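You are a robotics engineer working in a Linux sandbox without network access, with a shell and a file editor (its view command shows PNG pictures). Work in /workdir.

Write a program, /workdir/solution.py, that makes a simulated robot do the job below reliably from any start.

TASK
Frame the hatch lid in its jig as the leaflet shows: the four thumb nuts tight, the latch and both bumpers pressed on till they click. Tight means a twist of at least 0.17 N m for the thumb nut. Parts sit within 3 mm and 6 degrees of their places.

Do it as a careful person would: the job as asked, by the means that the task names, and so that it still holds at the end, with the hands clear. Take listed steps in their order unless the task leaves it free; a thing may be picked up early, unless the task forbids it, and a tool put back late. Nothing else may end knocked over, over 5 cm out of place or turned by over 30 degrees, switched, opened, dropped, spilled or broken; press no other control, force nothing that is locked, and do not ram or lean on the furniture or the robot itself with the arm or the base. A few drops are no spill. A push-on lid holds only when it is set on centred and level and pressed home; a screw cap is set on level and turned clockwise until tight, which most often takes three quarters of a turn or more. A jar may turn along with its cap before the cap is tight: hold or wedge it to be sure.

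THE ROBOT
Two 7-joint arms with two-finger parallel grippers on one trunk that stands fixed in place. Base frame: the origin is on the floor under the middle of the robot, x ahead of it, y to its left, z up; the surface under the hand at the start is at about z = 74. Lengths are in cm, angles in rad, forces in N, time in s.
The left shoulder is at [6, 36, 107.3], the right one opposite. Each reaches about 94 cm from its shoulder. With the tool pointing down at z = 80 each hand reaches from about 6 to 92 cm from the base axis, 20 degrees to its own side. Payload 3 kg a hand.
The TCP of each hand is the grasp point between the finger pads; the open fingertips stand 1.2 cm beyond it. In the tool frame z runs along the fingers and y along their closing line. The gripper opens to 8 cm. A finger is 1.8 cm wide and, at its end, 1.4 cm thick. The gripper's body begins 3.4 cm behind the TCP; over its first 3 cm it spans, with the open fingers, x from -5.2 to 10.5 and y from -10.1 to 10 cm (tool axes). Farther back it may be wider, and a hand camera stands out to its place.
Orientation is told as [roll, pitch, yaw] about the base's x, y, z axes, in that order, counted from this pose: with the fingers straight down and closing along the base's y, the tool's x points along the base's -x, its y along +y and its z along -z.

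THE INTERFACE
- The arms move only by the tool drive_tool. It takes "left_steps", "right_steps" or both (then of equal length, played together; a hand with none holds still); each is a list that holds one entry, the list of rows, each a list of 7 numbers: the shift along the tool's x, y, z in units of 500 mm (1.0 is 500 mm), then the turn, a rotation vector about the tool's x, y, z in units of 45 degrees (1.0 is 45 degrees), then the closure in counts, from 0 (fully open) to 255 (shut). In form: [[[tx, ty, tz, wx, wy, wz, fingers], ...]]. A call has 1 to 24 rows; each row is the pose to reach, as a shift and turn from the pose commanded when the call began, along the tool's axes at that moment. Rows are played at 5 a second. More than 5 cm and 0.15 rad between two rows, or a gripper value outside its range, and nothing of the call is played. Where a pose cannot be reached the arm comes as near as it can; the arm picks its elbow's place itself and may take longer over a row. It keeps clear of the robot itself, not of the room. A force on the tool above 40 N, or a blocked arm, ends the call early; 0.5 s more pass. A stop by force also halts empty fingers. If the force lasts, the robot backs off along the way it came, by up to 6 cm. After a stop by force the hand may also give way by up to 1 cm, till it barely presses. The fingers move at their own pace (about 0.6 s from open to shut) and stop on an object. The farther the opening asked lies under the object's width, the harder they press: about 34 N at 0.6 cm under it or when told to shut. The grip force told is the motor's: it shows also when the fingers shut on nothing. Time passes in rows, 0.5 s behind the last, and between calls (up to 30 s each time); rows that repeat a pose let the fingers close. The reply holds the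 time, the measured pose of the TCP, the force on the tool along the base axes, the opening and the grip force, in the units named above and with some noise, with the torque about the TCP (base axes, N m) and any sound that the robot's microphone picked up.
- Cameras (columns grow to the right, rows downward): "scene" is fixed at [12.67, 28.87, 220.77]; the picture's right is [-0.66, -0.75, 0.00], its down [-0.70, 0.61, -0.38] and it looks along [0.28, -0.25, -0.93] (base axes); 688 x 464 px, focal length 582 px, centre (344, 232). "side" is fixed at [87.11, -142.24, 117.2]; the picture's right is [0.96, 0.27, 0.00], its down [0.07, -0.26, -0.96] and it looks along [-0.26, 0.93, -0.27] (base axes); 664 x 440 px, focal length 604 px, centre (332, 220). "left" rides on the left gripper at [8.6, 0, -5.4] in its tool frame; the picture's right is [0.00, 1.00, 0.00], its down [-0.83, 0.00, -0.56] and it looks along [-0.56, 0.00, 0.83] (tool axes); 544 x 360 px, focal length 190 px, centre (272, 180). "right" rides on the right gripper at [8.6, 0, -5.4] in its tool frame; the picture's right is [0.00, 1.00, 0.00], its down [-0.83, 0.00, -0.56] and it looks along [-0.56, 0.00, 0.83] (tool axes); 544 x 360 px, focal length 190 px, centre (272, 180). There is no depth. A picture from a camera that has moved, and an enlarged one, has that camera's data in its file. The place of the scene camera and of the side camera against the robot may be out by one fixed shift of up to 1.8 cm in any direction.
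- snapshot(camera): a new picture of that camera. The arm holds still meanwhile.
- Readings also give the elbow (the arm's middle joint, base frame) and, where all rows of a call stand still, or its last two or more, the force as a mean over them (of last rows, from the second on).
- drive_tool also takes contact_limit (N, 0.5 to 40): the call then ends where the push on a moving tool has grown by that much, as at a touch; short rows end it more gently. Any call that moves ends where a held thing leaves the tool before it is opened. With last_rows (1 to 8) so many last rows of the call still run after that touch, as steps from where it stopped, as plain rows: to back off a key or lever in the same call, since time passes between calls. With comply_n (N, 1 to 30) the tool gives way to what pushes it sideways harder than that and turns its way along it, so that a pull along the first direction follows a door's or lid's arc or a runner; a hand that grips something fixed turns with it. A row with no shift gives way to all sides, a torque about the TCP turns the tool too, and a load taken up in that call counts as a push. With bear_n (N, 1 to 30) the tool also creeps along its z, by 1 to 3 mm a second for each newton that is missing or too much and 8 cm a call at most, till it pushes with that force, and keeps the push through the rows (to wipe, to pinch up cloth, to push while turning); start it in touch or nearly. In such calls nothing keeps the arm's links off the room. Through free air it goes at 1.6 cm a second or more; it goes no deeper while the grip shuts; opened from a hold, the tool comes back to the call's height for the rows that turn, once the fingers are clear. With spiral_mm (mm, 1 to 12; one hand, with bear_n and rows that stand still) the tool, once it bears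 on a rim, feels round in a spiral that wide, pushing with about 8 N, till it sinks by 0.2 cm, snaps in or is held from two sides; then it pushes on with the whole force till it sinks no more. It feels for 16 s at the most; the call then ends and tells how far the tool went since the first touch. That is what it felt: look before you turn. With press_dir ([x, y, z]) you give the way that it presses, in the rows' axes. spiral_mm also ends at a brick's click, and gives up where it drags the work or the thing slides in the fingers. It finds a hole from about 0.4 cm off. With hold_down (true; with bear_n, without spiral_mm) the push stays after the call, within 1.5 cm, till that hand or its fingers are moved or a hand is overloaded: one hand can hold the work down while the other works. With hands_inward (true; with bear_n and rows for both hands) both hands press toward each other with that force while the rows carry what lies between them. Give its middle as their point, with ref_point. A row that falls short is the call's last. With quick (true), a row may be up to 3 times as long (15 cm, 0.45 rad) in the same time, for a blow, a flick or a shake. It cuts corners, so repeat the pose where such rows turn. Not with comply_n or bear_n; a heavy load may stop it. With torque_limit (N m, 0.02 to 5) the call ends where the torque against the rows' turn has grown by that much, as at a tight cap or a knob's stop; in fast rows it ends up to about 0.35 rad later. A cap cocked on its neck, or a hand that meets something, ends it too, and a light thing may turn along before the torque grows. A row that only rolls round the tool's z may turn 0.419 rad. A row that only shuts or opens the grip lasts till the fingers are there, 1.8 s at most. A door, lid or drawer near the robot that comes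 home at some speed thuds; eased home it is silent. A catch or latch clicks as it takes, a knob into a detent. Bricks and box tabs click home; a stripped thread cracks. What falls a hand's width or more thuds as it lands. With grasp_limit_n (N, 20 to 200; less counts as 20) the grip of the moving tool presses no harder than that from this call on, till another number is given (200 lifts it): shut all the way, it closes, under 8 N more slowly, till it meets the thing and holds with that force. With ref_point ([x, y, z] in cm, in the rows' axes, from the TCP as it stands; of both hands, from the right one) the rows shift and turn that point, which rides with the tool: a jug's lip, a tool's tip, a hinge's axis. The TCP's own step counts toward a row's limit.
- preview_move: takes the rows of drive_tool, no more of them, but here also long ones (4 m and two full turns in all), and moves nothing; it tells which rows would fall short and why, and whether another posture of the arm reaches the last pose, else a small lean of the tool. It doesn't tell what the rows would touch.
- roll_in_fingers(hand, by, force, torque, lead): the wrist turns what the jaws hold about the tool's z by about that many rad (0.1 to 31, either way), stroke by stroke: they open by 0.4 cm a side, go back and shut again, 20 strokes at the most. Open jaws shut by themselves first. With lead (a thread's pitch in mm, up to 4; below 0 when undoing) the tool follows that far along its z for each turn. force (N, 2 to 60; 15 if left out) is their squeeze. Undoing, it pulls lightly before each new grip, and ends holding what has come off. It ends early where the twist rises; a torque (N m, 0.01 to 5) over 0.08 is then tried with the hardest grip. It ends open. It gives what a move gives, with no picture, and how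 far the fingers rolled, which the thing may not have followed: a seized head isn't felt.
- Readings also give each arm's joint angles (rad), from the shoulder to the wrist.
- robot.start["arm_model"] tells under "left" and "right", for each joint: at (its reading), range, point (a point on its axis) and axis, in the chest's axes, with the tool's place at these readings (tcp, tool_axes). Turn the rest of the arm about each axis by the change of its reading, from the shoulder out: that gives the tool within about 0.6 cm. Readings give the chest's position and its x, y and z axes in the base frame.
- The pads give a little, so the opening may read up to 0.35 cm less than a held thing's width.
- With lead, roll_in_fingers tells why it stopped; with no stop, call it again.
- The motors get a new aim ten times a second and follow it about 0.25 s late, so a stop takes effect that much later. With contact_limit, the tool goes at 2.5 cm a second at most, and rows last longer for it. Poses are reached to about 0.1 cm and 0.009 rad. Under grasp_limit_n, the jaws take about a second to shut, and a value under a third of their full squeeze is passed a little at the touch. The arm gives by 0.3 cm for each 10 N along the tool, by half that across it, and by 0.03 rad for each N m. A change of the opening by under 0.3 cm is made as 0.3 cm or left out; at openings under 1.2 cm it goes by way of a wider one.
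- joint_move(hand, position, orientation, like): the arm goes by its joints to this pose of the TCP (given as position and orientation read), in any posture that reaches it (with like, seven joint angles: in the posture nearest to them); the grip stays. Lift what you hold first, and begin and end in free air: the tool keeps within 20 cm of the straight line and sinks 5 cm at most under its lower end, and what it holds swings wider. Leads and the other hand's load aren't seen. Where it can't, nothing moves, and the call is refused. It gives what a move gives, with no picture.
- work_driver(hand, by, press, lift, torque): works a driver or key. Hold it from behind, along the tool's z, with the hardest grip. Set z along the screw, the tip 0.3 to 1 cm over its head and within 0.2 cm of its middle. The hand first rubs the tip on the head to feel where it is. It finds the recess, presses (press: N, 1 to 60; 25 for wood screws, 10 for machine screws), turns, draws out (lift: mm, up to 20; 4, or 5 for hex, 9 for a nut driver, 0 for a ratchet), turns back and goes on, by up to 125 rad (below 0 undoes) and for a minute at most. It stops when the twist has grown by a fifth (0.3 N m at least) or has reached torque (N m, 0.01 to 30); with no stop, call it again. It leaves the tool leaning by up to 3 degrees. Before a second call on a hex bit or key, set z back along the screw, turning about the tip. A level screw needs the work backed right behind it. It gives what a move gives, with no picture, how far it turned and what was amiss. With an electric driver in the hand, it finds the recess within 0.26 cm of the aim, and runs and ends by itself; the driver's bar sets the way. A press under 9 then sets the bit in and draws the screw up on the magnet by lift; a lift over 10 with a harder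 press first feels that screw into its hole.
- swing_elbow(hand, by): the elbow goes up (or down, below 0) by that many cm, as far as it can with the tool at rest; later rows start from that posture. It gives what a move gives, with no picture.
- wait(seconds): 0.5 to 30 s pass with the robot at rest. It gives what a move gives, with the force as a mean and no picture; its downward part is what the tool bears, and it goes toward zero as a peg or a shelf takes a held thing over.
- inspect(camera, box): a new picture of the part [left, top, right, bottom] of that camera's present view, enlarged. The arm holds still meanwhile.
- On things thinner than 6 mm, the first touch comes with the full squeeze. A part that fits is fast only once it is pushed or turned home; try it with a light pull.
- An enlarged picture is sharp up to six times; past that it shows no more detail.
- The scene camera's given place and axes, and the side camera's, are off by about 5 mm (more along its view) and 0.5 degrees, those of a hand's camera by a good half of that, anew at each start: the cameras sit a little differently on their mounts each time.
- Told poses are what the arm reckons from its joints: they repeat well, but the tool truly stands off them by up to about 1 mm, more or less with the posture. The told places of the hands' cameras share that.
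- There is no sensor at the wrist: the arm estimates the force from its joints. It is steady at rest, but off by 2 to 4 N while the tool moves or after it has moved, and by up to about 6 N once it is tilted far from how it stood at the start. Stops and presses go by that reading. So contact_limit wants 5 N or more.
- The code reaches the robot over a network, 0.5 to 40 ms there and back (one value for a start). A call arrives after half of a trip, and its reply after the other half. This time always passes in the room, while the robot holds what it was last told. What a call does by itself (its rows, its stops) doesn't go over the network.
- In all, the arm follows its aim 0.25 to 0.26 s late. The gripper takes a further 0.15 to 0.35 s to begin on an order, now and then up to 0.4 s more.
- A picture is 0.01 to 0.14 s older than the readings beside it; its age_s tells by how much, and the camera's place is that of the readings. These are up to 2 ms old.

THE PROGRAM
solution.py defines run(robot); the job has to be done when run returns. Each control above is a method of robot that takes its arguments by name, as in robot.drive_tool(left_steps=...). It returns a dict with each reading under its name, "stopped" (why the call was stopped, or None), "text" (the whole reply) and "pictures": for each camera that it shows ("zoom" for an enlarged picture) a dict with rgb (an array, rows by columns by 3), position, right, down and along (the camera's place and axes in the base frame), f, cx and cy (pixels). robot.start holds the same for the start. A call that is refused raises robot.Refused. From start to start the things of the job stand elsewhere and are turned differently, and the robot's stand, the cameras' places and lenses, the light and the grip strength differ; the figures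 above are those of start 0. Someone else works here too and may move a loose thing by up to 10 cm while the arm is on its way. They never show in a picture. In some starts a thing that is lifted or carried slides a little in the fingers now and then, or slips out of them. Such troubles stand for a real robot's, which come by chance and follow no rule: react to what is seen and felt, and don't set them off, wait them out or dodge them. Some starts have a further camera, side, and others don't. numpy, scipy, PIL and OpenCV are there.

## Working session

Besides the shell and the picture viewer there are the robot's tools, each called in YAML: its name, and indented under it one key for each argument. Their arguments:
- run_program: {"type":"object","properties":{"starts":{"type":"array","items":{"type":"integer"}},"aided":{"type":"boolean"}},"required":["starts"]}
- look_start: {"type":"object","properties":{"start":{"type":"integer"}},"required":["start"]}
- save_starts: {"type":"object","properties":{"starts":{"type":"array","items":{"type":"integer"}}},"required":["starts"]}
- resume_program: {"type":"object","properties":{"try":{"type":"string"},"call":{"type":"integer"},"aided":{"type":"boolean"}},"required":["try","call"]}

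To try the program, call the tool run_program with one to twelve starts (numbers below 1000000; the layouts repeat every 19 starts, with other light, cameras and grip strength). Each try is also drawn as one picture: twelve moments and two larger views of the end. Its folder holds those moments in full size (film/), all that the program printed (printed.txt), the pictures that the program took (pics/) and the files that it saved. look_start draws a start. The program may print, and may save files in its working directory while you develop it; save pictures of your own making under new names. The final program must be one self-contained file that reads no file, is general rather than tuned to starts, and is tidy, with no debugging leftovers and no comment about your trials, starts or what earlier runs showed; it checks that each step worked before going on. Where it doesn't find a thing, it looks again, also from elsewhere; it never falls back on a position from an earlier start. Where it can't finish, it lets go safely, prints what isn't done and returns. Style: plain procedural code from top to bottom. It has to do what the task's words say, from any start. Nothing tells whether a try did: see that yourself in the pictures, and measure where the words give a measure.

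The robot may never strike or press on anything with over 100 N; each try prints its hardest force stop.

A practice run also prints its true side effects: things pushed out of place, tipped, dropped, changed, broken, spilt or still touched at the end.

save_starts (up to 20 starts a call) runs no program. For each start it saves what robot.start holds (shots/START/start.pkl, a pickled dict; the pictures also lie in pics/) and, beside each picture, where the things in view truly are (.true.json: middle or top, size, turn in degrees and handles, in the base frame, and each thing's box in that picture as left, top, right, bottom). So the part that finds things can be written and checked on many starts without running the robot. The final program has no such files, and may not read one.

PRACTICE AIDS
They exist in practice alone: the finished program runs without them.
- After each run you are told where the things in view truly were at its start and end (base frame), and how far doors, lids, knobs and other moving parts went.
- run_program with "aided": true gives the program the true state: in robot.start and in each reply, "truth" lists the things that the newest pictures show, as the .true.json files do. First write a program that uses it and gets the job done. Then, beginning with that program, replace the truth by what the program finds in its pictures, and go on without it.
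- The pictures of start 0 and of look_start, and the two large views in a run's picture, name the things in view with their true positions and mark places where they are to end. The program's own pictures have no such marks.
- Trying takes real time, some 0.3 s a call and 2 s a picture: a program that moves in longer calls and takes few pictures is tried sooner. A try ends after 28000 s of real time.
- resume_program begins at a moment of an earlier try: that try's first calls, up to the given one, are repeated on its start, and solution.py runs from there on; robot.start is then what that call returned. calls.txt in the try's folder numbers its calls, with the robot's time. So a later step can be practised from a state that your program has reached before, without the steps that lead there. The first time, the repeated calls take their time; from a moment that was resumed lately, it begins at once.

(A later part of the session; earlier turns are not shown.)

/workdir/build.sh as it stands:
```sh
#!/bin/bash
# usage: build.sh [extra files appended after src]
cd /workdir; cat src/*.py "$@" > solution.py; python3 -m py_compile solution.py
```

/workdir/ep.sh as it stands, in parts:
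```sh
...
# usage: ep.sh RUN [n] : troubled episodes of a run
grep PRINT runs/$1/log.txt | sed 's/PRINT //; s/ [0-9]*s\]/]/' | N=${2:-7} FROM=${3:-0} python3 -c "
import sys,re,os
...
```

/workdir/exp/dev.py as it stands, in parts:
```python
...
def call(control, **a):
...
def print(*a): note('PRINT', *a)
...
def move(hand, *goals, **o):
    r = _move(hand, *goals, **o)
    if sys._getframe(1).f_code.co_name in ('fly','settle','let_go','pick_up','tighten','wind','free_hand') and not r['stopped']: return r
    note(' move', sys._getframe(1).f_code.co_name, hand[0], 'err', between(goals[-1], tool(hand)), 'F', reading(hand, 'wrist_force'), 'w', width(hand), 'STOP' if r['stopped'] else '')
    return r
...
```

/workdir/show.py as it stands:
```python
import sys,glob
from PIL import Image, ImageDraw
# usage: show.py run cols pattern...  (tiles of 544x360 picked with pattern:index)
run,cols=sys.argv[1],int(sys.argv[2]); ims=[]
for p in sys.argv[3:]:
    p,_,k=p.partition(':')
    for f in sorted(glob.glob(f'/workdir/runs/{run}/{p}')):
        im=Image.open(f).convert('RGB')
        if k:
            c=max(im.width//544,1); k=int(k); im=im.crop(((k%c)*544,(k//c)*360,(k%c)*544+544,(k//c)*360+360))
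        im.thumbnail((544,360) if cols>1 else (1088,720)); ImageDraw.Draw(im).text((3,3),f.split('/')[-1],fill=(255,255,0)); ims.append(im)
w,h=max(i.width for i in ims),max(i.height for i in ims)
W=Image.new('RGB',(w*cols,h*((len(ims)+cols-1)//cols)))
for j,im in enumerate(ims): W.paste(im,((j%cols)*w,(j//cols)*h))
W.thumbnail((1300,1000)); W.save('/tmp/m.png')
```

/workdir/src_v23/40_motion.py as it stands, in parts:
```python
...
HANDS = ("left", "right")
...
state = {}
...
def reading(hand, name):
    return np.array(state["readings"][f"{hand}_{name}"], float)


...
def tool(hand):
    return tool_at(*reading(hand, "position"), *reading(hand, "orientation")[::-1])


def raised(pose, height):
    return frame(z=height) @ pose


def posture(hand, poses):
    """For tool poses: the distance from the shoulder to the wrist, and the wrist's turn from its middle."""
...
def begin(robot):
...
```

run_program:
  starts: [58,60,62,67]

```text
start 58: the program ran to its end; ended at 667 s after 444 calls; force stops 0; side effects: none; picture: runs/024_start58/film.png
truly, at the start (base frame, cm): drilled corner bracket middle [61.5, 47.1, 74.6], turned 122.0 degrees; drilled corner bracket middle [57.7, 29.0, 74.6], turned -85.0 degrees; drilled corner bracket middle [85.9, 39.3, 74.6], turned -43.0 degrees; drilled corner bracket middle [75.9, 17.2, 74.6], turned -5.0 degrees; long frame tube middle [72.6, -21.7, 74.6], turned -169.0 degrees; short frame tube middle [42.8, 28.0, 74.6], turned -166.0 degrees; cross rib middle [61.1, -23.3, 74.6], turned 80.0 degrees; corner gusset middle [73.9, 56.9, 74.6], turned -88.0 degrees; long frame tube middle [76.9, 3.7, 74.6], turned 71.0 degrees; short frame tube middle [42.8, 50.7, 74.6], turned -178.0 degrees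; cross rib middle [82.6, -32.3, 74.6], turned -124.0 degrees; corner gusset middle [74.9, 29.8, 74.6], turned 161.0 degrees; lid hinge middle [43.4, 7.4, 75.3], turned -98.0 degrees; slam latch middle [42.8, -38.6, 75.4], turned 9.0 degrees; thumb nut middle [37.4, 3.2, 74.9], turned 11.0 degrees; thumb nut middle [55.4, -26.8, 74.9], turned 59.0 degrees
truly, at the end (base frame, cm): 
6 0

start 60: the program ran to its end; ended at 899 s after 486 calls; force stops 0; side effects: hl hinge on the floor; picture: runs/024_start60/film.png
truly, at the start (base frame, cm): drilled corner bracket middle [50.7, 30.8, 74.6], turned -78.0 degrees; drilled corner bracket middle [82.1, 33.9, 74.6], turned -133.0 degrees; drilled corner bracket middle [60.2, 40.8, 74.6], turned 88.0 degrees; drilled corner bracket middle [68.3, 47.4, 74.6], turned -3.0 degrees; long frame tube middle [64.4, -11.6, 74.6], turned 20.0 degrees; short frame tube middle [60.8, 28.4, 74.6], turned -35.0 degrees; cross rib middle [60.1, -34.1, 74.6], turned 20.0 degrees; corner gusset middle [71.0, 36.0, 74.6], turned 4.0 degrees; long frame tube middle [82.4, 10.3, 74.6], turned 111.0 degrees; short frame tube middle [84.4, 23.3, 74.6], turned 118.0 degrees; cross rib middle [79.5, -33.3, 74.6], turned 154.0 degrees; corner gusset middle [76.6, 59.6, 74.6], turned -156.0 degrees; lid hinge middle [48.6, 11.5, 75.3], turned -79.0 degrees; slam latch middle [64.9, -24.5, 75.4], turned -47.0 degrees; thumb nut middle [69.5, -45.1, 74.9], turned 95.0 degrees; thumb nut middle [49.7, -23.4, 74.9], turned -131.0 degrees
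truly, at the end (base frame, cm): drilled corner bracket middle [50.7, 30.8, 74.6], turned -78.0 degrees; drilled corner bracket middle [82.1, 33.9, 74.6], turned -133.0 degrees; drilled corner bracket middle [60.2, 40.8, 74.6], turned 88.0 degrees; drilled corner bracket middle [68.3, 47.4, 74.6], turned -3.0 degrees; long frame tube middle [64.4, -11.6, 74.6], turned 20.0 degrees; short frame tube middle [60.8, 28.4, 74.6], turned -35.0 degrees; cross rib middle [60.1, -34.1, 74.6], turned 20.0 degrees; corner gusset middle [71.0, 36.0, 74.6], turned 4.0 degrees; long frame tube middle [82.4, 10.3, 74.6], turned 111.0 degrees; short frame tube middle [84.4, 23.3, 74.6], turned 118.0 degrees; cross rib middle [79.5, -33.3, 74.6], turned 154.0 degrees; corner gusset middle [76.6, 59.6, 74.6], turned -156.0 degrees; lid hinge middle [35.1, 55.4, 1.0], turned 93.0 degrees; slam latch middle [53.0, -21.8, 75.4], turned -94.0 degrees; thumb nut middle [69.5, -45.1, 74.9], turned 95.0 degrees; thumb nut middle [49.7, -23.4, 74.9], turned -131.0 degrees
1 2

start 62: the program crashed; ended at 5880 s after 2799 calls; force stops 0; side effects: hl bumper1 on the floor; picture: runs/024_start62/film.png
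truly, at the start (base frame, cm): drilled corner bracket middle [59.4, 45.0, 74.6], turned 51.0 degrees; drilled corner bracket middle [75.1, 20.6, 74.6], turned 133.0 degrees; drilled corner bracket middle [81.9, 36.0, 74.6], turned -1.0 degrees; drilled corner bracket middle [47.0, 32.2, 74.6], turned 16.0 degrees; long frame tube middle [70.7, -19.8, 74.6], turned -9.0 degrees; short frame tube middle [61.3, 35.6, 74.6], turned -127.0 degrees; cross rib middle [83.1, -7.8, 74.6], turned 74.0 degrees; corner gusset middle [48.9, 21.2, 74.6], turned 172.0 degrees; long frame tube middle [49.3, -24.0, 74.6], turned 48.0 degrees; short frame tube middle [60.6, 23.4, 74.6], turned -75.0 degrees; cross rib middle [74.7, -46.9, 74.6], turned -154.0 degrees; corner gusset middle [71.7, 33.2, 74.6], turned 59.0 degrees; lid hinge middle [47.3, -0.4, 75.3], turned -88.0 degrees; slam latch middle [60.9, -39.9, 75.4], turned -126.0 degrees; thumb nut middle [79.3, -30.2, 74.9], turned -152.0 degrees; thumb nut middle [52.0, 2.0, 74.9], turned 1.0 degrees
truly, at the end (base frame, cm): drilled corner bracket middle [59.4, 45.0, 74.6], turned 51.0 degrees; drilled corner bracket middle [75.1, 20.6, 74.6], turned 133.0 degrees; drilled corner bracket middle [81.9, 36.0, 74.6], turned -1.0 degrees; drilled corner bracket middle [47.0, 32.2, 74.6], turned 16.0 degrees; long frame tube middle [70.7, -19.8, 74.6], turned -9.0 degrees; short frame tube middle [61.3, 35.6, 74.6], turned -127.0 degrees; cross rib middle [83.1, -7.8, 74.6], turned 74.0 degrees; corner gusset middle [48.9, 21.2, 74.6], turned 172.0 degrees; long frame tube middle [49.2, -24.0, 74.6], turned 47.0 degrees; short frame tube middle [55.8, 32.8, 74.6], turned 41.0 degrees; cross rib middle [74.7, -46.9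, 74.6], turned -154.0 degrees; corner gusset middle [71.7, 33.2, 74.6], turned 59.0 degrees; lid hinge middle [54.4, -39.2, 75.3], turned -134.0 degrees; slam latch middle [86.4, -28.2, 75.4], turned 45.0 degrees; thumb nut middle [79.3, -30.2, 74.9], turned -152.0 degrees; thumb nut middle [54.0, 27.1, 74.9], turned -30.0 degrees
Traceback (most recent call last):
  File "solution.py", line 2045, in run
    free_hand(); tip(kind, turn, R)
                 ~~~^^^^^^^^^^^^^^^
  File "solution.py", line 2022, in tip
    part = max(loose(kind), key=lambda p: -length(p['pose'][:2, 3] - state['lid'][:2, 3])); maps = height_maps(part)
ValueError: max() iterable argument is empty

start 67: the program crashed; ended at 6049 s after 2858 calls; force stops 0; side effects: hl bumper1 on the floor; picture: runs/024_start67/film.png
truly, at the start (base frame, cm): drilled corner bracket middle [56.1, 40.3, 74.6], turned 174.0 degrees; drilled corner bracket middle [83.7, 9.2, 74.6], turned -149.0 degrees; drilled corner bracket middle [54.6, 19.8, 74.6], turned -14.0 degrees; drilled corner bracket middle [69.6, 17.9, 74.6], turned -9.0 degrees; long frame tube middle [76.7, -27.1, 74.6], turned -154.0 degrees; short frame tube middle [54.5, 29.8, 74.6], turned 35.0 degrees; cross rib middle [68.1, -37.0, 74.6], turned 9.0 degrees; corner gusset middle [64.7, 35.7, 74.6], turned 2.0 degrees; long frame tube middle [83.9, -48.8, 74.6], turned 56.0 degrees; short frame tube middle [79.6, 20.2, 74.6], turned 93.0 degrees; cross rib middle [50.1, -46.1, 74.6], turned -93.0 degrees; corner gusset middle [76.8, 38.7, 74.6], turned 134.0 degrees; lid hinge middle [48.0, -16.3, 75.3], turned 72.0 degrees; slam latch middle [82.8, -35.8, 75.4], turned 140.0 degrees; thumb nut middle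 [80.3, -10.5, 74.9], turned -80.0 degrees; thumb nut middle [58.4, -46.7, 74.9], turned 177.0 degrees
truly, at the end (base frame, cm): drilled corner bracket middle [56.1, 40.3, 74.6], turned 174.0 degrees; drilled corner bracket middle [83.7, 9.2, 74.6], turned -149.0 degrees; drilled corner bracket middle [54.6, 19.8, 74.6], turned -14.0 degrees; drilled corner bracket middle [69.6, 17.9, 74.6], turned -9.0 degrees; long frame tube middle [76.7, -27.1, 74.6], turned -154.0 degrees; short frame tube middle [54.5, 29.8, 74.6], turned 35.0 degrees; cross rib middle [68.1, -37.0, 74.6], turned 9.0 degrees; corner gusset middle [64.7, 35.7, 74.6], turned 2.0 degrees; long frame tube middle [83.9, -48.8, 74.6], turned 56.0 degrees; short frame tube middle [51.9, 5.8, 74.6], turned -123.0 degrees; cross rib middle [50.1, -46.1, 74.6], turned -93.0 degrees; corner gusset middle [76.8, 38.7, 74.6], turned 134.0 degrees; lid hinge middle [54.6, -49.9, 75.3], turned -89.0 degrees; slam latch middle [55.1, -34.0, 75.5], turned 163.0 degrees; thumb nut middle [54.0, -23.1, 74.9], turned 60.0 degrees; thumb nut middle [58.4, -46.7, 74.9], turned 177.0 degrees
Traceback (most recent call last):
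  File "solution.py", line 2045, in run
    free_hand(); tip(kind, turn, R)
                 ~~~^^^^^^^^^^^^^^^
  File "solution.py", line 2022, in tip
    part = max(loose(kind), key=lambda p: -length(p['pose'][:2, 3] - state['lid'][:2, 3])); maps = height_maps(part)
ValueError: max() iterable argument is empty
```

```bash
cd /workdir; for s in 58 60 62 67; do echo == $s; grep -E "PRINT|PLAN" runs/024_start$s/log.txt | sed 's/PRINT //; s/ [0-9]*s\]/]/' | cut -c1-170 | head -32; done
```

```text
== 58
[93] surveyed wall 62.683 {}
[117] TIPPED hinge (0, 1.05) from 6.6
[132] hunt hinge [49.1, 43.8, 81.7] -> [47.87, 43.1, 73.92, -0.0, 0.0, 2.91] 0.83
[132] fitted: UPRIGHT hinge 0.3
[148] TIPPED latch (1.05, 0) from 4.6
[164] hunt latch [49.4, -19.3, 80.4] -> [48.52, -16.71, 74.09, 0.01, 0.0, -0.36] 0.91
[164] fitted: UPRIGHT latch 0.3
[178] GAVE UP tipping nut the nut slipped out of the fingers
[197] TIPPED bumper (0, 1.3) from 3.4
[213] hunt bumper [43.0, -13.0, 78.3] -> [38.69, -9.21, 74.08, -0.01, 0.01, 0.0] 0.87
[213] fitted: UPRIGHT bumper 0.3
[230] TIPPED short tube (1.0, 0) from 7.0
[245] hunt short tube [49.1, 29.1, 81.5] -> [42.77, 28.11, 74.12, 0.04, -0.03, 0.64] 0.78
[245] aside gone [('nut', [46.0, 18.0])]
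[245] PLAN short tube left [42.8, 28.1, 0.6] grip [0.0, 0.0, 1.5, 3.14, 0.0, -0.0] to [61.1, 18.0, 3.1] True
[272] hunt short tube [49.1, 29.1, 74.0] -> [49.13, 29.0, 73.96, -0.01, 0.01, 1.57] 0.92
[272] aside
[272] PLAN plan_roll short tube [49.13, 29.0, 74.01, 0.0, 0.0, 1.57] left (array([47.89, 29.01, 76.33,  3.14,  0.  ,  3.14]), array([46.6, 29. , 75.9]))
[294] hunt short tube [47.8, 28.9, 74.0] -> [48.27, 28.96, 73.98, -0.01, 0.01, 1.56] 0.95
[294] fitted: UPRIGHT short tube 0.9
[310] TIPPED latch (0, 1.2) from 1.8
[325] hunt latch [49.4, -24.6, 77.4] -> [49.95, -23.28, 75.72, -1.23, 1.56, -0.62] 0.74
[325] PLAN plan_righting latch [49.95, -23.28, 75.72, -1.23, 1.56, -0.62] left [51.31, -22.33, 76.46, 3.14, 0.4, 0.61]
[356] hunt latch [40.1, 23.1, 74.7] -> [39.86, 23.22, 74.01, 0.01, -0.01, 1.25] 0.86
[356] fitted: UPRIGHT latch 0.6
[368] GAVE UP tipping nut no drop pose
[381] GAVE UP tipping latch the fingers met something at the latch
[395] GAVE UP tipping bumper no drop pose
[407] GAVE UP tipping latch the fingers met something at the latch
[428] TIPPED hinge (0, 1.05) from 6.2
[444] hunt hinge [55.4, 35.1, 81.4] -> [55.67, 34.69, 73.97, 0.0, 0.01, -1.66] 0.91
[444] fitted: UPRIGHT hinge 0.3
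== 60
[93] surveyed wall 62.764 {}
[115] TIPPED hinge (0, 1.05) from 6.6
[130] hunt hinge [45.0, 48.8, 81.7] -> [40.07, 45.56, 73.94, 0.0, -0.3, -3.14] 0.49
[146] hunt hinge [47.9, 50.7, 73.9] -> [40.09, 50.42, 74.06, 0.0, -0.43, 3.14] 0.49
[161] hunt hinge [51.9, 40.6, 73.9] -> [41.04, 38.75, 74.78, 0.06, 1.53, -3.08] 0.55
[161] PLAN plan_roll hinge [41.04, 38.75, 74.78, 0.06, 1.53, -3.08] left (array([39.51, 38.75, 76.58, -3.14, -0.15, -3.14]), array([42.8, 38.8, 76.2]))
[181] hunt hinge [44.4, 38.7, 74.8] -> [40.09, 31.6, 74.02, -0.0, -0.37, -3.14] 0.51
[181] PLAN hinge left [40.1, 31.6, -3.1] grip [1.05, 0.0, 2.2, 3.14, 0.0, 1.57] to [74.9, 10.0, 0.0] True
[185] the hinge is not where it was
[205] hunt hinge [40.1, 31.6, 74.0] -> [40.09, 21.36, 74.0, -0.0, -0.38, -3.14] 0.5
[205] PLAN hinge left [40.1, 21.4, -3.1] grip [1.05, 0.0, 2.2, -3.14, 0.0, -1.57] to [53.8, 42.8, 2.4] False
[208] the hinge is not where it was
[225] hunt hinge [40.1, 21.4, 74.0] -> [40.08, 21.09, 73.99, 0.0, -0.39, 3.14] 0.46
[241] hunt hinge [38.7, 19.6, 73.9] -> [40.07, 22.49, 74.0, -0.0, -0.36, -3.14] 0.48
[257] hunt hinge [47.6, 19.6, 73.9] -> [57.0, 9.68, 75.07, -0.0, -0.55, 0.0] 0.46
[273] hunt hinge [47.6, 36.9, 73.9] -> [40.63, 35.79, 74.71, 0.01, 1.45, 0.01] 0.59
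[273] PLAN plan_roll hinge [40.63, 35.79, 74.71, 0.01, 1.45, 0.01] left (array([42.33, 35.78, 76.73,  3.14,  0.  ,  3.14]), array([39. , 35.8, 76.4]))
[296] hunt hinge [37.4, 35.8, 74.7] -> [40.13, 37.45, 74.04, 0.0, -0.24, -3.14] 0.58
[296] PLAN hinge left [40.1, 37.4, -3.1] grip [1.05, 0.0, 2.2, 3.14, 0.0, 1.57] to [74.9, 10.0, 0.0] True
[300] the hinge is not where it was
[319] hunt hinge [40.1, 37.4, 74.0] -> [40.98, 35.77, 74.82, 3.11, 1.51, -0.03] 0.53
[319] PLAN plan_roll hinge [40.98, 35.77, 74.82, 3.11, 1.51, -0.03] left (array([39.28, 35.77, 76.73, -3.14,  0.  , -3.14]), array([42.6, 35.8, 76.4]))
[341] hunt hinge [44.2, 35.8, 74.8] -> [40.07, 30.44, 74.0, -0.0, -0.39, -3.14] 0.47
[357] hunt hinge [44.8, 37.6, 73.9] -> [40.07, 28.84, 74.03, -0.0, -0.38, -3.14] 0.53
[357] PLAN hinge left [40.1, 28.8, -3.1] grip [1.05, -2.0, 2.2, 3.14, 0.0, 1.57] to [74.9, 10.0, 0.0] True
[364] the fingers did not close on the hinge
[364] GAVE UP the hinge took too many tries
[384] TIPPED latch (1.05, 0) from 4.6
[401] hunt latch [57.4, -20.0, 80.3] -> [53.9, -21.8, 73.98, 0.0, -0.01, -0.07] 0.68
[401] fitted: UPRIGHT latch 0.3
[415] TIPPED nut (0, 1.5) from 5.8
[424] the right arm was held up on its way
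== 62
[93] surveyed wall 62.726 {}
[112] TIPPED hinge (0, 1.05) from 6.6
[128] hunt hinge [54.1, -38.9, 81.6] -> [54.2, -39.04, 74.0, 0.0, 0.01, -0.77] 1.01
[128] fitted: UPRIGHT hinge 0.3
[141] TIPPED latch (1.05, 0) from 5.0
[157] hunt latch [60.3, -20.7, 80.8] -> [59.12, -23.3, 75.96, 1.56, -0.0, 0.67] 0.58
[157] PLAN plan_righting latch [59.12, -23.3, 75.96, 1.56, -0.0, 0.67] right [60.11, -24.55, 78.41, 3.14, 0.55, -0.9]
[186] hunt latch [57.5, -27.1, 74.3] -> [57.61, -27.07, 74.09, 0.02, 0.01, -0.73] 0.74
[186] fitted: UPRIGHT latch 0.6
[202] TIPPED nut (0, 1.5) from 5.4
[218] hunt nut [54.0, 39.0, 80.5] -> [56.89, 36.59, 75.68, 3.13, -0.01, -3.14] 0.72
[218] PLAN plan_righting nut [56.89, 36.59, 75.68, 3.13, -0.01, -3.14] left [56.82, 36.97, 76.29, 3.14, 0.5, 1.76]
[244] hunt nut [57.9, 30.0, 75.9] -> [58.82, 30.0, 74.47, -0.03, 0.99, -3.03] 0.75
[244] new [('hinge', [41.0, 21.0])]
[244] PLAN plan_righting nut [58.82, 30.0, 74.47, -0.03, 0.99, -3.03] left [57.6, 29.82, 76.03, -3.14, 0.1, -3.0]
[270] hunt nut [53.9, 27.1, 74.2] -> [53.95, 27.06, 74.07, -0.0, -0.04, -2.36] 0.7
[270] gone [('hinge', [41.0, 21.0])]
[270] fitted: UPRIGHT nut 0.9
[287] TIPPED bumper (0, 1.3) from 3.4
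[303] hunt bumper [45.0, -39.1, 78.2] -> [57.24, -27.69, 76.69, -0.11, 0.42, 0.56] 0.39
[319] hunt bumper [43.4, -41.4, 74.0] -> [55.4, -29.75, 75.87, -0.13, 0.67, 0.77] 0.34
[335] hunt bumper [47.4, -42.9, 74.0] -> [52.66, -46.31, 75.6, 0.08, 0.93, -2.93] 0.36
[351] hunt bumper [47.4, -25.6, 74.0] -> [58.04, -26.97, 76.77, 0.13, 0.85, -1.81] 0.31
[366] hunt bumper [64.4, -42.9, 74.0] -> [51.99, -46.56, 75.71, -0.32, 1.03, -0.1] 0.36
[381] hunt bumper [47.4, -60.3, 74.0] -> [45.61, -49.08, 74.85, 2.97, 1.45, -0.96] 0.37
[381] new [('hinge', [50.0, -79.0])]
[397] hunt bumper [64.4, -25.6, 74.0] -> [72.38, -15.09, 74.81, 0.31, 0.83, -1.54] 0.38
[412] hunt bumper [64.4, -60.3, 74.0] -> [68.54, -51.07, 75.35, -0.07, 1.26, 1.95] 0.39
[428] hunt bumper [47.4, -8.3, 74.0] -> [59.13, -14.18, 75.63, -3.01, 1.21, 1.71] 0.29
[444] hunt bumper [64.4, -8.3, 74.0] -> [56.23, -11.77, 75.7, -0.2, 1.34, 2.94] 0.39
[459] hunt bumper [81.4, -42.9, 74.0] -> [79.05, -31.31, 76.43, -3.1, 1.45, -1.5] 0.26
[475] hunt bumper [81.4, -25.6, 74.0] -> [80.16, -14.5, 75.57, -0.02, 1.36, -0.3] 0.43
== 67
[92] surveyed wall 62.725 {'rib': [0.9, 0.78, 0.51]}
[112] TIPPED hinge (0, 1.05) from 6.6
[128] hunt hinge [53.9, -49.7, 81.7] -> [54.32, -49.9, 73.95, -0.0, 0.01, 0.02] 0.96
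[128] fitted: UPRIGHT hinge 0.3
[140] TIPPED latch (1.05, 0) from 5.0
[156] hunt latch [56.6, -26.2, 80.7] -> [59.4, -24.83, 75.91, -1.57, -0.01, -2.07] 0.77
[156] PLAN plan_righting latch [59.4, -24.83, 75.91, -1.57, -0.01, -2.07] right [60.82, -25.59, 78.34, 3.14, 0.55, -0.5]
[186] hunt latch [59.7, -26.4, 74.5] -> [59.69, -26.45, 74.02, 0.0, 0.0, -1.57] 0.85
[186] fitted: UPRIGHT latch 0.6
[199] TIPPED nut (0, 1.5) from 5.4
[215] hunt nut [44.8, -4.9, 80.5] -> [43.21, -1.1, 75.72, -3.12, -0.0, 3.14] 0.8
[215] PLAN plan_righting nut [43.21, -1.1, 75.72, -3.12, -0.0, 3.14] right [43.17, -1.48, 76.32, -3.14, 0.5, -1.69]
[243] hunt nut [45.9, -11.0, 75.7] -> [47.03, -10.97, 74.48, -0.46, 0.91, -3.03] 0.85
[243] PLAN plan_righting nut [47.03, -10.97, 74.48, -0.46, 0.91, -3.03] right [46.06, -11.74, 76.04, 3.14, 0.1, -2.47]
[270] hunt nut [50.9, -23.0, 74.1] -> [50.91, -23.01, 74.01, -0.01, -0.02, -0.79] 0.75
[270] fitted: UPRIGHT nut 0.9
[284] TIPPED bumper (0, 1.3) from 3.4
[300] hunt bumper [44.8, -8.1, 78.2] -> [54.47, -15.57, 75.53, -2.83, 1.37, -2.83] 0.33
[316] hunt bumper [46.7, -7.6, 73.9] -> [54.93, -15.83, 74.63, 0.09, 0.84, -2.77] 0.33
[332] hunt bumper [50.8, -10.5, 73.9] -> [57.05, -18.21, 76.33, 0.29, 1.57, 2.39] 0.28
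[351] hunt bumper [50.8, 6.8, 73.9] -> [53.1, 18.44, 75.94, 1.52, 1.56, -0.3] 0.3
[369] hunt bumper [50.8, -27.8, 73.9] -> [50.88, -22.86, 75.65, 0.18, 0.98, -1.24] 0.37
[385] hunt bumper [67.8, -10.5, 73.9] -> [59.91, -19.8, 74.75, 0.39, 0.67, -2.5] 0.32
[405] hunt bumper [67.8, 6.8, 73.9] -> [59.31, 9.73, 74.72, -0.12, 0.04, -0.0] 0.35
[424] hunt bumper [67.8, -27.8, 73.9] -> [58.82, -23.71, 76.56, -0.17, 1.44, -0.2] 0.4
[443] hunt bumper [50.8, 24.2, 73.9] -> [52.83, 22.81, 74.81, 0.0, 0.52, 3.01] 0.36
[462] hunt bumper [50.8, -45.2, 73.9] -> [58.36, -46.89, 75.68, -0.43, 0.98, 2.13] 0.35
[482] hunt bumper [67.8, 24.2, 73.9] -> [56.94, 31.38, 74.77, -0.16, 0.55, -0.76] 0.4
[499] hunt bumper [84.8, -10.5, 73.9] -> [91.24, -5.24, 77.03, -2.41, -0.28, -2.04] 0.35
[519] hunt bumper [84.8, 6.8, 73.9] -> [83.39, 10.29, 75.82, 0.18, 1.24, 2.32] 0.36
[539] hunt bumper [67.8, -45.2, 73.9] -> [55.77, -48.3, 75.07, -3.03, 1.39, -3.0] 0.36
[552] hunt bumper [84.8, -27.8, 73.9] -> [91.48, -23.58, 76.94, 0.87, 1.56, 2.49] 0.41
```

```bash
cd /workdir && sed -n '/^\[415 /,$p' runs/024_start60/log.txt | grep -v " fit " | cut -c1-230 | head -14; echo; sed -n '/^\[368 /,/^\[382 /p' runs/024_start58/log.txt | cut -c1-230 | head -20; sed -n 75,125p src/55_room.py; cat src/60_survey.py
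```

```text
[415 1531s] PRINT TIPPED nut (0, 1.5) from 5.8
[424 1535s] PRINT the right arm was held up on its way
[433 1538s] PRINT the right arm was held up on its way
[440 1541s] PRINT the right arm was held up on its way
[442 1541s] PRINT the right arm was held up on its way
[443 1542s] PRINT the right arm was held up on its way
[449 1544s] PRINT the right arm was held up on its way
[450 1544s] PRINT the right arm was held up on its way
[451 1545s] PRINT the right arm was held up on its way
[452 1545s] PRINT the right arm was held up on its way
[453 1546s] PRINT the right arm was held up on its way
[459 1548s] PRINT the right arm was held up on its way
[460 1548s] PRINT the right arm was held up on its way
[460 1548s] PRINT GAVE UP the nut took too many tries

[368 697s]  move tip r err [0.01, -0.05, -0.02, 0.001, 0.002, 0.002] F [-0.5, 1.0, -0.6] w 2.35 
[368 697s] PRINT GAVE UP tipping nut no drop pose
[369 698s]  move put_aside r err [0.04, 0.02, -0.02, 0.0, -0.002, -0.002] F [-0.6, -0.9, 0.0] w 2.35 
[371 700s] CALL drive_tool {'contact_limit': 7} row 11 (right hand): CONTACT {} t 581.0 [49.12, -18.89, 75.9] F [-1.5, 0.8, 0.0] w 2.35
[371 700s]  move set_down r err [-0.02, 0.03, -0.004, -0.005, -0.004, -0.0] F [-1.5, 0.8, 0.0] w 2.35 STOP
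[379 705s] fit f0379_1362_see_loose d [-0.02, 0.006, -0.005, 0.0, -0.0, -0.009] q 0.7 136 1
[379 705s] fit f0379_1363_see_loose d [0.066, 0.193, 0.004, -0.0, -0.0, 0.012] q 0.34 139 1
[379 705s] fit f0379_1364_see_loose d [-0.349, -0.008, -0.035, 0.0, -0.0, -0.003] q 0.51 134 1
[379 705s] fit f0379_1365_see_loose d [0.724, -0.193, 0.008, -0.0, 0.0, 0.004] q 0.31 139 1
[381 707s] CALL drive_tool {'contact_limit': 8} row 7 (left hand): CONTACT {} t 596.1 [39.83, 23.2, 77.65] F [0.6, -0.7, 1.6] w 4.99
[381 707s]  move pick_up l err [-0.003, -0.013, -0.988, -0.003, -0.002, -0.003] F [0.6, -0.7, 1.6] w 4.99 STOP
[381 707s] PRINT GAVE UP tipping latch the fingers met something at the latch
[389 713s] fit f0389_1366_see_loose d [0.009, 0.008, 0.015, 0.0, 0.0, 0.0] q 0.88 77 1
[394 716s] fit f0394_1367_see_held d [0.015, 0.008, -0.002, 0.0, 0.0, -0.0] q 0.62 47 1
[394 716s] fit f0394_1368_see_held d [0.16, -0.007, -0.098, 0.001, 0.018, -0.0] q 0.65 47 1
[394 716s] fit f0394_1369_see_held d [-0.024, -0.002, 0.019, 0.0, 0.002, 0.0] q 0.66 46 1
[394 716s] fit f0394_1370_see_held d [0.098, -0.007, -0.05, 0.004, 0.027, 0.0] q 0.66 46 1
[394 716s] fit f0394_1371_see_held d [0.002, -0.0, -0.001, 0.001, -0.0, -0.0] q 0.67 46 1
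[394 716s] fit f0394_1372_see_held d [0.125, -0.004, -0.073, 0.0, 0.022, -0.02] q 0.64 46 1
[394 716s] fit f0394_1373_see_held d [-0.002, -0.007, 0.003, 0.001, 0.002, 0.0] q 0.64 47 1
    cost[good] += np.where((clearance(maps[0], chosen, fingers) > 0.05) & (clearance(maps[2], chosen, BODY_POINTS) > 0.4),
                           1.5 * (clearance(maps[1], chosen, fingers) < 0.05), np.inf)
    return np.where(good, cost, np.inf)


def raise_elbow(hand):
    """Swings the elbow back up if it has wandered to the side."""
    out, elbow = (reading(hand, name) - state["shoulder"][hand] for name in ("position", "elbow"))
    if abs(out[0] * elbow[1] - out[1] * elbow[0]) > 6 * length(out[:2]):
        call("swing_elbow", hand=hand, by=30)


def fly(hand, goal):
    """Takes the tool to the goal, no higher over all that stands on the table than it has to go."""
    raise_elbow(hand)
    start, top, part = tool(hand), height_maps()[2], state["held"].get(hand)
    points = np.r_[finger_points(width(hand)), finger_points(8 - state["closure"][hand] * 8 / 255), BODY_POINTS]
    if part:
        points = np.r_[points, apply(part["in_hand"], SHAPES[part["kind"]]["points"])]
    if not part or part["kind"] not in ROUND:
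        top = np.maximum(top, state["table"] + 2.6)    # a loose part may have been moved into the way
    way = [start, *arc(hand, start, goal), goal]
    heights = np.array([pose[2, 3] for pose in way])
    least = heights + 0.6 - clearance(top, np.array(way), points)
    least = ndimage.grey_dilation(least, structure=-1.5 * np.abs(np.arange(-12, 13)).clip(1) + 1.5, mode="nearest")
    way = [raised(pose, lift) for pose, lift in zip(way, np.maximum(least - heights, 0))]
    reply = move(hand, *way, goal, pace=2.5 if part else 4.2)
    if reply["stopped"] or length(tool(hand)[:3, 3] - goal[:3, 3]) > 1.5:
        raise Trouble(f"the {hand} arm was held up on its way")
    raise_elbow(hand)


def park(hand):
    """Folds the arm in front of its shoulder. It turns there first, as the elbow swings wide if it does both at once."""
    ahead, folded = (tool_at(x, 38 * SIDE[hand], state["table"] + 28) for x in (56, 38))
    if length(tool(hand)[:3, 3] - folded[:3, 3]) > 3:
        if abs(to_polar(hand, tool(hand))[1]) > 0.1 or tool(hand)[0, 3] > 50:
            fly(hand, ahead)
        call("swing_elbow", hand=hand, by=30)
        fly(hand, folded)


def travel(hand, goal):
    """Gets the other arm out of the way and takes the tool to the goal."""
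    park(HANDS[1 - HANDS.index(hand)])
    fly(hand, goal)


# ------------------------------------------------------------------ looking round

def look_down(hand, x, y, height, pitch, area):
    """Brings the camera over a place, or as near as it gets; gives views of the area."""
    pose = tool_at(x, y, state["table"] + height, 0, pitch)
    pose[:3, 3] -= pose[:3, :3] @ state["mount"][hand][:3, 3]
    choose_opening(hand, 8)
    travel(hand, within_reach(hand, pose))
    return views_of(hand, grid(*area, state["table"], 5), 2.6)


def locate_lid():
    """Finds the lid, and with it the table's height."""
    for hand, x, y in (("left", 56, 6), ("left", 42, 6), ("right", 64, -8), ("right", 50, -25), ("left", 50, 30)):
        area = (x - 18, x + 32, y - 32, y + 32)
        views = look_down(hand, x, y, 40, 0.2, area)
        guess = state["table"]
        for state["table"] in guess + np.array([0.0, -2, 2, -4, 4]):
            pose, share = find_lid(views, area)
            if share > 0.48:
                state.update(lid=pose, table=pose[2, 3] - LID_TOP)
                return
        state["table"] = guess
    raise Trouble("the lid was not found")


def aimed_at(hand, point, turn, pitch, distance):
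    """The tool pose at which the camera looks at the point from that distance."""
    pose = from_polar(hand, [*to_polar(hand, tool_at(*point))[:3], turn, pitch, 0])
    pose[:3, 3] = point - pose[:3, :3] @ apply(state["mount"][hand], (0, 0, distance))
    return pose


def reconcile(hand, sights, search):
    """Corrects the lid's pose and the camera's place on the hand so that the sights agree; tells how many do."""
    lid = state["lid"]
    fits = [fit(LID, lid, views, (search, search, search, 0, 0, search / 30), (1, 1, 1, 0.05, 0.05, 0.05)) for views in sights]
    least = max(0.4, 0.75 * max(share for _, share, _ in fits))
    good = [(views[0]["camera"], seen) for views, (seen, share, _) in zip(sights, fits) if share > least]

    def misses(steps):
        out = [between(lid @ nudge(steps[:6]), camera @ nudge(steps[6:]) @ inverse(camera) @ seen) for camera, seen in good]
        return np.r_[np.ravel(out * np.array([1, 1, 1, 10, 10, 10])), steps[:6] * (0.1, 0.1, 0.1, 10, 10, 1),
                     steps[6:] * (0.1, 0.1, 0.1, 5, 5, 5)]

    if good:
        steps = least_squares(misses, np.zeros(12), loss="soft_l1", f_scale=0.05).x
        state["lid"] = level(lid @ nudge(steps[:6]))
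        state["table"] = state["lid"][2, 3] - LID_TOP
        state["mount_error"][hand] = state["mount_error"][hand] @ nudge(steps[6:])
        for view in sum(sights, []):
            view["camera"] = view["camera"] @ nudge(steps[6:])
    return len(good)


def calibrate(hand):
    """Finds how the camera truly sits on the hand, from the lid as seen from several sides."""
    sights, maps = [], height_maps()
    for distance in (24, 29, 20):
        for number, turn in enumerate(SIDE[hand] * np.array([2.1, 1.0, -0.2, -1.2, -2.1])):
            pitches = (0.3, 0.15, 0, -0.3)[::(-1) ** number]
            poses = np.array([aimed_at(hand, state["lid"][:3, 3], turn, pitch, distance) for pitch in pitches])
            for pose in poses[np.isfinite(effort(hand, poses, 8, maps))][:1]:
                travel(hand, pose)
                sights.append(views_of(hand, apply(state["lid"], LID["points"]), 2.6))
        if sights and reconcile(hand, sights, 0.7) and reconcile(hand, sights, 0.35) >= 3:
            return
    raise Trouble(f"the {hand} camera did not make out the lid")


def off_limits(part):
    """Whether the part would lie in the jig or in the leaflet."""
    points = np.c_[footprint(part["kind"], part["pose"]), np.zeros(len(footprint(part["kind"], part["pose"])))]
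    inside = (np.abs(apply(inverse(state["lid"]), points)[:, :2]) < (12, 16)).all(1)
    if state["leaflet"] is not None:
        x, y, _ = apply(inverse(state["leaflet"]), points).T
        inside |= (x > -1.2) & (np.abs(y) < 22)
    return inside.mean() > 0.2


def note_parts(found):
    """Notes parts that were found flat on the table; those that were handled are known better already."""
    handled = [part for part in state["parts"] if "merit" not in part]
    found = [part for part in found if not off_limits(part) and apart(part, handled)]
    state["parts"] = handled + distinct([part for part in state["parts"] if "merit" in part] + found)


def note_wood(views, area):
    """Notes where the table is bare in the area."""
    warmth, stands_out, seen = table_map(views, area, state["table"])
    wood = seen & (stands_out < 0.5) & (warmth > np.percentile(warmth[seen], 80) - 0.2)
    places = np.moveaxis(np.indices(wood.shape), 0, -1) * CELL + (area[0], area[2])
    state["bare"][cells(places[wood])] = True


def survey(hand):
    """Looks over the hand's side of the table for the parts; the left one also finds the leaflet and the wall."""
    x, y = state["lid"][:2, 3]
    far, near = (x + 1, 0.05, (x - 6, x + 36)), (x - 12, 0.3, (x - 28, x + 8))
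    stations = [(0, far), (0, near), (35, near), (35, far)] if hand == "left" else [(-35, far), (-35, near)]
    for aside, (ahead, pitch, span) in stations:
        area = (*span, y + aside - 30, y + aside + 30)
        views = look_down(hand, ahead, y + aside, 39, pitch, area)
        if state["leaflet"] is None and span is far[2]:
            state["leaflet"] = find_leaflet(views, state["lid"])
        note_wood(views, area)
        note_parts(find_parts(views, area))
    if hand == "left":
        wood = state["bare"].sum(0)
        state["wall"] = MAP_CORNER[1] + CELL * np.flatnonzero(wood > 0.3 * wood.max())[-1]
```

```bash
cd /workdir && sed -n '/^\[415 /,$p' runs/024_start60/log.txt | cut -c1-200 | head -3; tail -50 runs/024_start60/calls.txt 2>/dev/null | head -0; sed -n '410,445p' runs/024_start60/calls.txt | cut -c1-260 | head -24; grep -E "^\[4(2[0-9]|3[0-9]) " runs/024_start60/log.txt | cut -c1-200 | head
```

```text
[415 1531s] PRINT TIPPED nut (0, 1.5) from 5.8
[424 1535s] PRINT the right arm was held up on its way
[433 1538s] PRINT the right arm was held up on its way
410 837.4 s drive_tool
411 840.3 s drive_tool
412 841.1 s swing_elbow
413 845.1 s drive_tool
414 846.2 s drive_tool
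415 847.5 s drive_tool
416 848.4 s swing_elbow
417 851.9 s drive_tool
418 852.7 s swing_elbow
419 852.7 s inspect
420 852.7 s inspect
421 852.7 s inspect
422 852.7 s inspect
423 853.6 s swing_elbow
424 854.5 s drive_tool
425 855.3 s swing_elbow
426 856.1 s drive_tool
427 856.9 s swing_elbow
428 856.9 s inspect
429 856.9 s inspect
430 856.9 s inspect
431 856.9 s inspect
432 857.8 s swing_elbow
433 858.7 s drive_tool
[424 1535s] PRINT the right arm was held up on its way
[433 1538s] PRINT the right arm was held up on its way
```

```bash
cd /workdir && ls runs/024_start58/f0379* runs/024_start58/f0356* 2>/dev/null | head; python3 - <<'E'
import pickle,numpy as np,cv2,glob
ims=[]
for s in (58,60,62,67):
    f=sorted(glob.glob(f'runs/024_start{s}/lost*.pkl'))[0]
    st=pickle.load(open(f,'rb'))[2]; b=np.uint8(st['bare'])*255
    print(s,st['lid'][:2,3].round(1), 'x range',(np.flatnonzero(st['bare'].sum(1)>0.3*st['bare'].sum(1).max())[[0,-1]]*.25), 'y',np.flatnonzero(st['bare'].sum(0)>0.3*st['bare'].sum(0).max())[[0,-1]]*.25-100)
    ims.append(b[60:480,60:740][::-1,::-1])
cv2.imwrite('/tmp/m.png',cv2.resize(np.vstack([np.hstack(ims[:2]),np.hstack(ims[2:])]),None,fx=.8,fy=.8))
E
```

```text
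runs/024_start58/f0356_1195_seen_at.jpg
runs/024_start58/f0356_1196_seen_at.jpg
runs/024_start58/f0356_1197_seen_at.jpg
runs/024_start58/f0356_1198_seen_at.jpg
runs/024_start58/f0356_1199_seen_at.jpg
runs/024_start58/f0356_1200_seen_at.jpg
runs/024_start58/f0356_1201_seen_at.jpg
runs/024_start58/f0356_1202_seen_at.jpg
runs/024_start58/f0356_1203_seen_at.jpg
runs/024_start58/f0356_1204_seen_at.jpg
58 [61.1  5.1] x range [36. 97.] y [-60.    67.75]
60 [66. 10.] x range [ 41.   101.75] y [-55.    72.75]
62 [66.  0.] x range [ 41.   101.75] y [-65.    62.75]
67 [65.9 -5. ] x range [ 41.   101.75] y [-70.    57.75]
```

View /tmp/m.png

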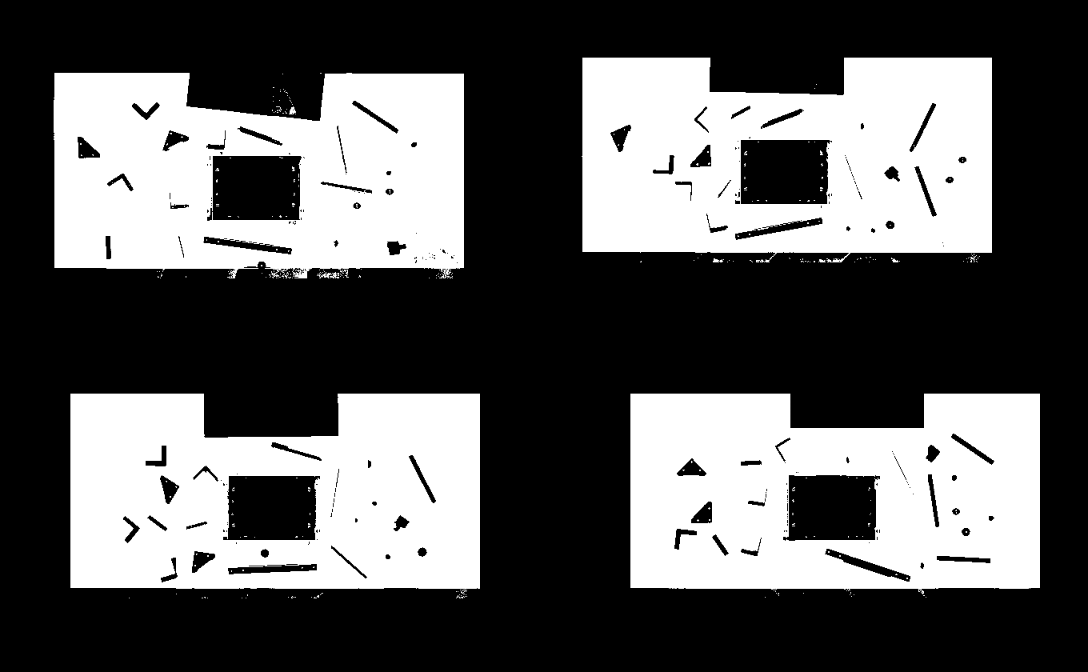

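```bash
cd /workdir && sed -n '/^\[401 /,/^\[424 /p' runs/024_start60/log.txt | grep -v " fit " | cut -c1-200 | tail; ls runs/024_start60/pics | tail -8; python3 - <<'E'
import json,glob
for f in sorted(glob.glob('/workdir/runs/024_start60/pics/*.json'))[-10::3]:
    d=json.load(open(f)); print(f[-16:],{k:d[k] for k in d if k in('position','along')})
E
python3 show.py 024_start60 2 'film/1[01]*'; ls runs/024_start60/film
```

```text
[401 1502s] PRINT hunt latch [57.4, -20.0, 80.3] -> [53.9, -21.8, 73.98, 0.0, -0.01, -0.07] 0.68
[401 1502s] PRINT fitted: UPRIGHT latch 0.3
[409 1519s]  move tip r err [0.01, -0.0, -0.05, 0.002, 0.0, 0.0] F [-4.1, -1.1, 0.8] w 2.35 
[413 1530s]  move tip r err [0.008, 0.039, 0.004, 0.002, -0.002, -0.0] F [1.6, -1.6, 4.7] w 2.35 
[415 1531s] PRINT TIPPED nut (0, 1.5) from 5.8
[424 1535s] PRINT the right arm was held up on its way
490_zoom.json
490_zoom.png
491_zoom.json
491_zoom.png
492_zoom.json
492_zoom.png
493_zoom.json
493_zoom.png
cs/473_zoom.json {'position': [52.02, -37.66, 95.21], 'along': [-0.2706, 0.364, -0.8913]}
cs/481_zoom.json {'position': [51.81, -38.15, 95.14], 'along': [-0.2622, 0.4039, -0.8764]}
cs/490_zoom.json {'position': [51.85, -38.45, 94.67], 'along': [-0.2632, 0.4333, -0.862]}
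cs/493_zoom.json {'position': [51.84, -38.45, 94.68], 'along': [-0.2631, 0.4333, -0.862]}
00_0s.png
01_18s.png
02_51s.png
03_74s.png
04_93s.png
05_122s.png
06_210s.png
07_324s.png
08_454s.png
09_593s.png
10_786s.png
11_899s.png
```

View /tmp/m.png

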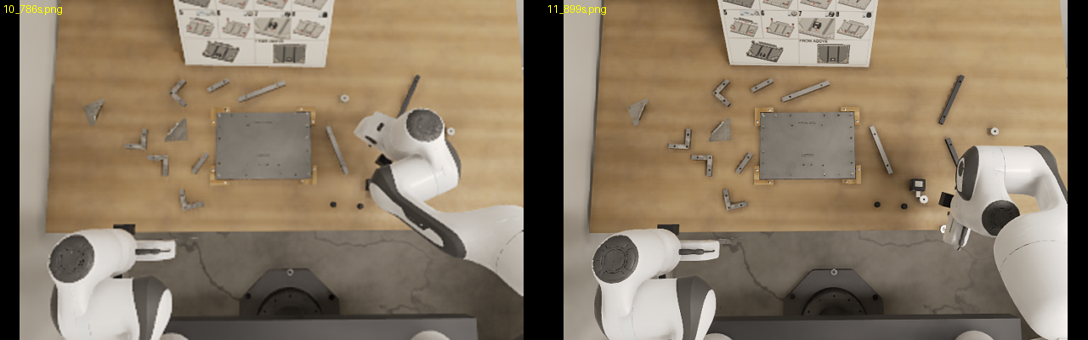

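```bash
cd /workdir && cat > t_y.py <<'E'
from t_h2 import *
import glob,pickle
f=sorted(glob.glob('runs/024_start60/lost*.pkl'))[-1]; print(f)
part,s,st=pickle.load(open(f,'rb')); state.update(st)
import json
for f in sorted(glob.glob('/workdir/runs/024_start60/pics/*.json'))[-60::4]:
    d=json.load(open(f)); print(f[-13:],d['position'],d['along'],d['right'])
print(state['shoulder'])
E
python3 t_y.py; sed -n 1,12p t_h2.py
```

```text
runs/024_start60/lost0401.pkl
361_zoom.json [34.36, 27.39, 93.94] [0.4264, 0.3664, -0.827] [-0.6498, 0.7601, 0.0017]
366_zoom.json [35.11, 44.98, 93.96] [0.3952, -0.4044, -0.8248] [0.7125, 0.7017, -0.0027]
371_zoom.json [52.73, 45.48, 93.97] [-0.3703, -0.4251, -0.8259] [0.7503, -0.661, 0.0039]
378_zoom.json [35.36, 28.66, 93.97] [0.408, 0.3891, -0.8259] [-0.6856, 0.7279, 0.0043]
383_zoom.json [35.26, 46.36, 93.92] [0.4163, -0.381, -0.8256] [0.6776, 0.7354, 0.0023]
388_zoom.json [52.84, 47.74, 94.01] [-0.3512, -0.4408, -0.826] [0.7825, -0.6226, -0.0006]
406_zoom.json [59.24, -29.69, 86.63] [0.4066, 0.3836, -0.8292] [-0.6863, 0.7273, -0.0001]
424_zoom.json [68.38, -26.69, 94.03] [-0.4781, 0.2898, -0.8291] [-0.5243, -0.8516, 0.0047]
429_zoom.json [51.39, -31.38, 93.92] [0.2669, 0.4965, -0.826] [-0.8838, 0.4678, -0.0044]
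434_zoom.json [45.52, -14.75, 93.94] [0.5126, -0.225, -0.8286] [0.4019, 0.9157, -0.0]
454_zoom.json [54.06, -35.88, 94.9] [-0.3463, 0.2507, -0.9041] [-0.5722, -0.8201, -0.0082]
463_zoom.json [53.03, -36.73, 95.08] [-0.3149, 0.3072, -0.8981] [-0.6591, -0.7516, -0.026]
471_zoom.json [52.02, -37.66, 95.21] [-0.2706, 0.364, -0.8912] [-0.7366, -0.6743, -0.0518]
480_zoom.json [51.81, -38.16, 95.14] [-0.2622, 0.4039, -0.8764] [-0.7546, -0.652, -0.0747]
490_zoom.json [51.85, -38.45, 94.67] [-0.2632, 0.4333, -0.862] [-0.7572, -0.6464, -0.0938]
{'left': array([  5.99,  36.  , 107.33]), 'right': array([  5.99, -36.  , 107.33])}
from off import *
def p6(P): return np.r_[P[:3, 3], Rotation.from_matrix(P[:3, :3]).as_euler('xyz')].round(2).tolist()
def case(run,n):
    part,sights,*rest=pickle.load(open(f'runs/{run}/lost{n:04d}.pkl','rb'))
    if rest:
        state.update(rest[0]); return part,sights
    st=[s for s in sorted(glob.glob(f'runs/{run}/state*.pkl')) if int(s[-8:-4])<=n][-1]; state.update(pickle.load(open(st,'rb')))
    old=[eval(l.split('->')[1].split(']')[0]+']') for l in open(f'runs/{run}/log.txt') if l.startswith(f'[{n} ') and '-> [' in l]
    state['parts']=[p for p in state['parts'] if not(p['kind']==part['kind'] and (np.abs(p['pose']-part['pose']).max()<1e-6 or old and length(p['pose'][:2,3]-old[0][:2])<.4))]
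    prev=[s for s in sorted(glob.glob(f'runs/{run}/state*.pkl')) if int(s[-8:-4])<n]
    if prev:
        P=pickle.load(open(prev[-1],'rb'))['parts']
```

```bash
cd /workdir && cat > exp/stuck.py <<'E'

def run(robot):
    begin(robot); state.update(pickle.load(open('/workdir/runs/024_start60/lost0401.pkl','rb'))[2], robot=robot)
    state['readings'] = {k: v for k, v in robot.start.items() if k != 'pictures'}; state['aim'] = {h: tool(h) for h in HANDS}; state['held'] = {}; state['closure'] = {h: 0.0 for h in HANDS}
    h = 'right'; P = builtins.print
    def tell(t): P(t, reading(h, 'position'), reading(h, 'orientation'), reading(h, 'joint angles'), reading(h, 'elbow'), np.round(posture(h, tool(h)), 1))
    tell('now')
    r = move(h, raised(tool(h), 8), pace=2); tell('up')
    r = call('joint_move', hand=h, position=[56, -38, 102], orientation=[0, 0, 0], like=[0.05, -0.1, 0.07, 2.3, 0.045, 0.8, 0.08]); tell('jm'); P(r['t'], r['stopped'])
E
./build.sh exp/dev.py exp/stuck.py
```

```text
(no output)
```

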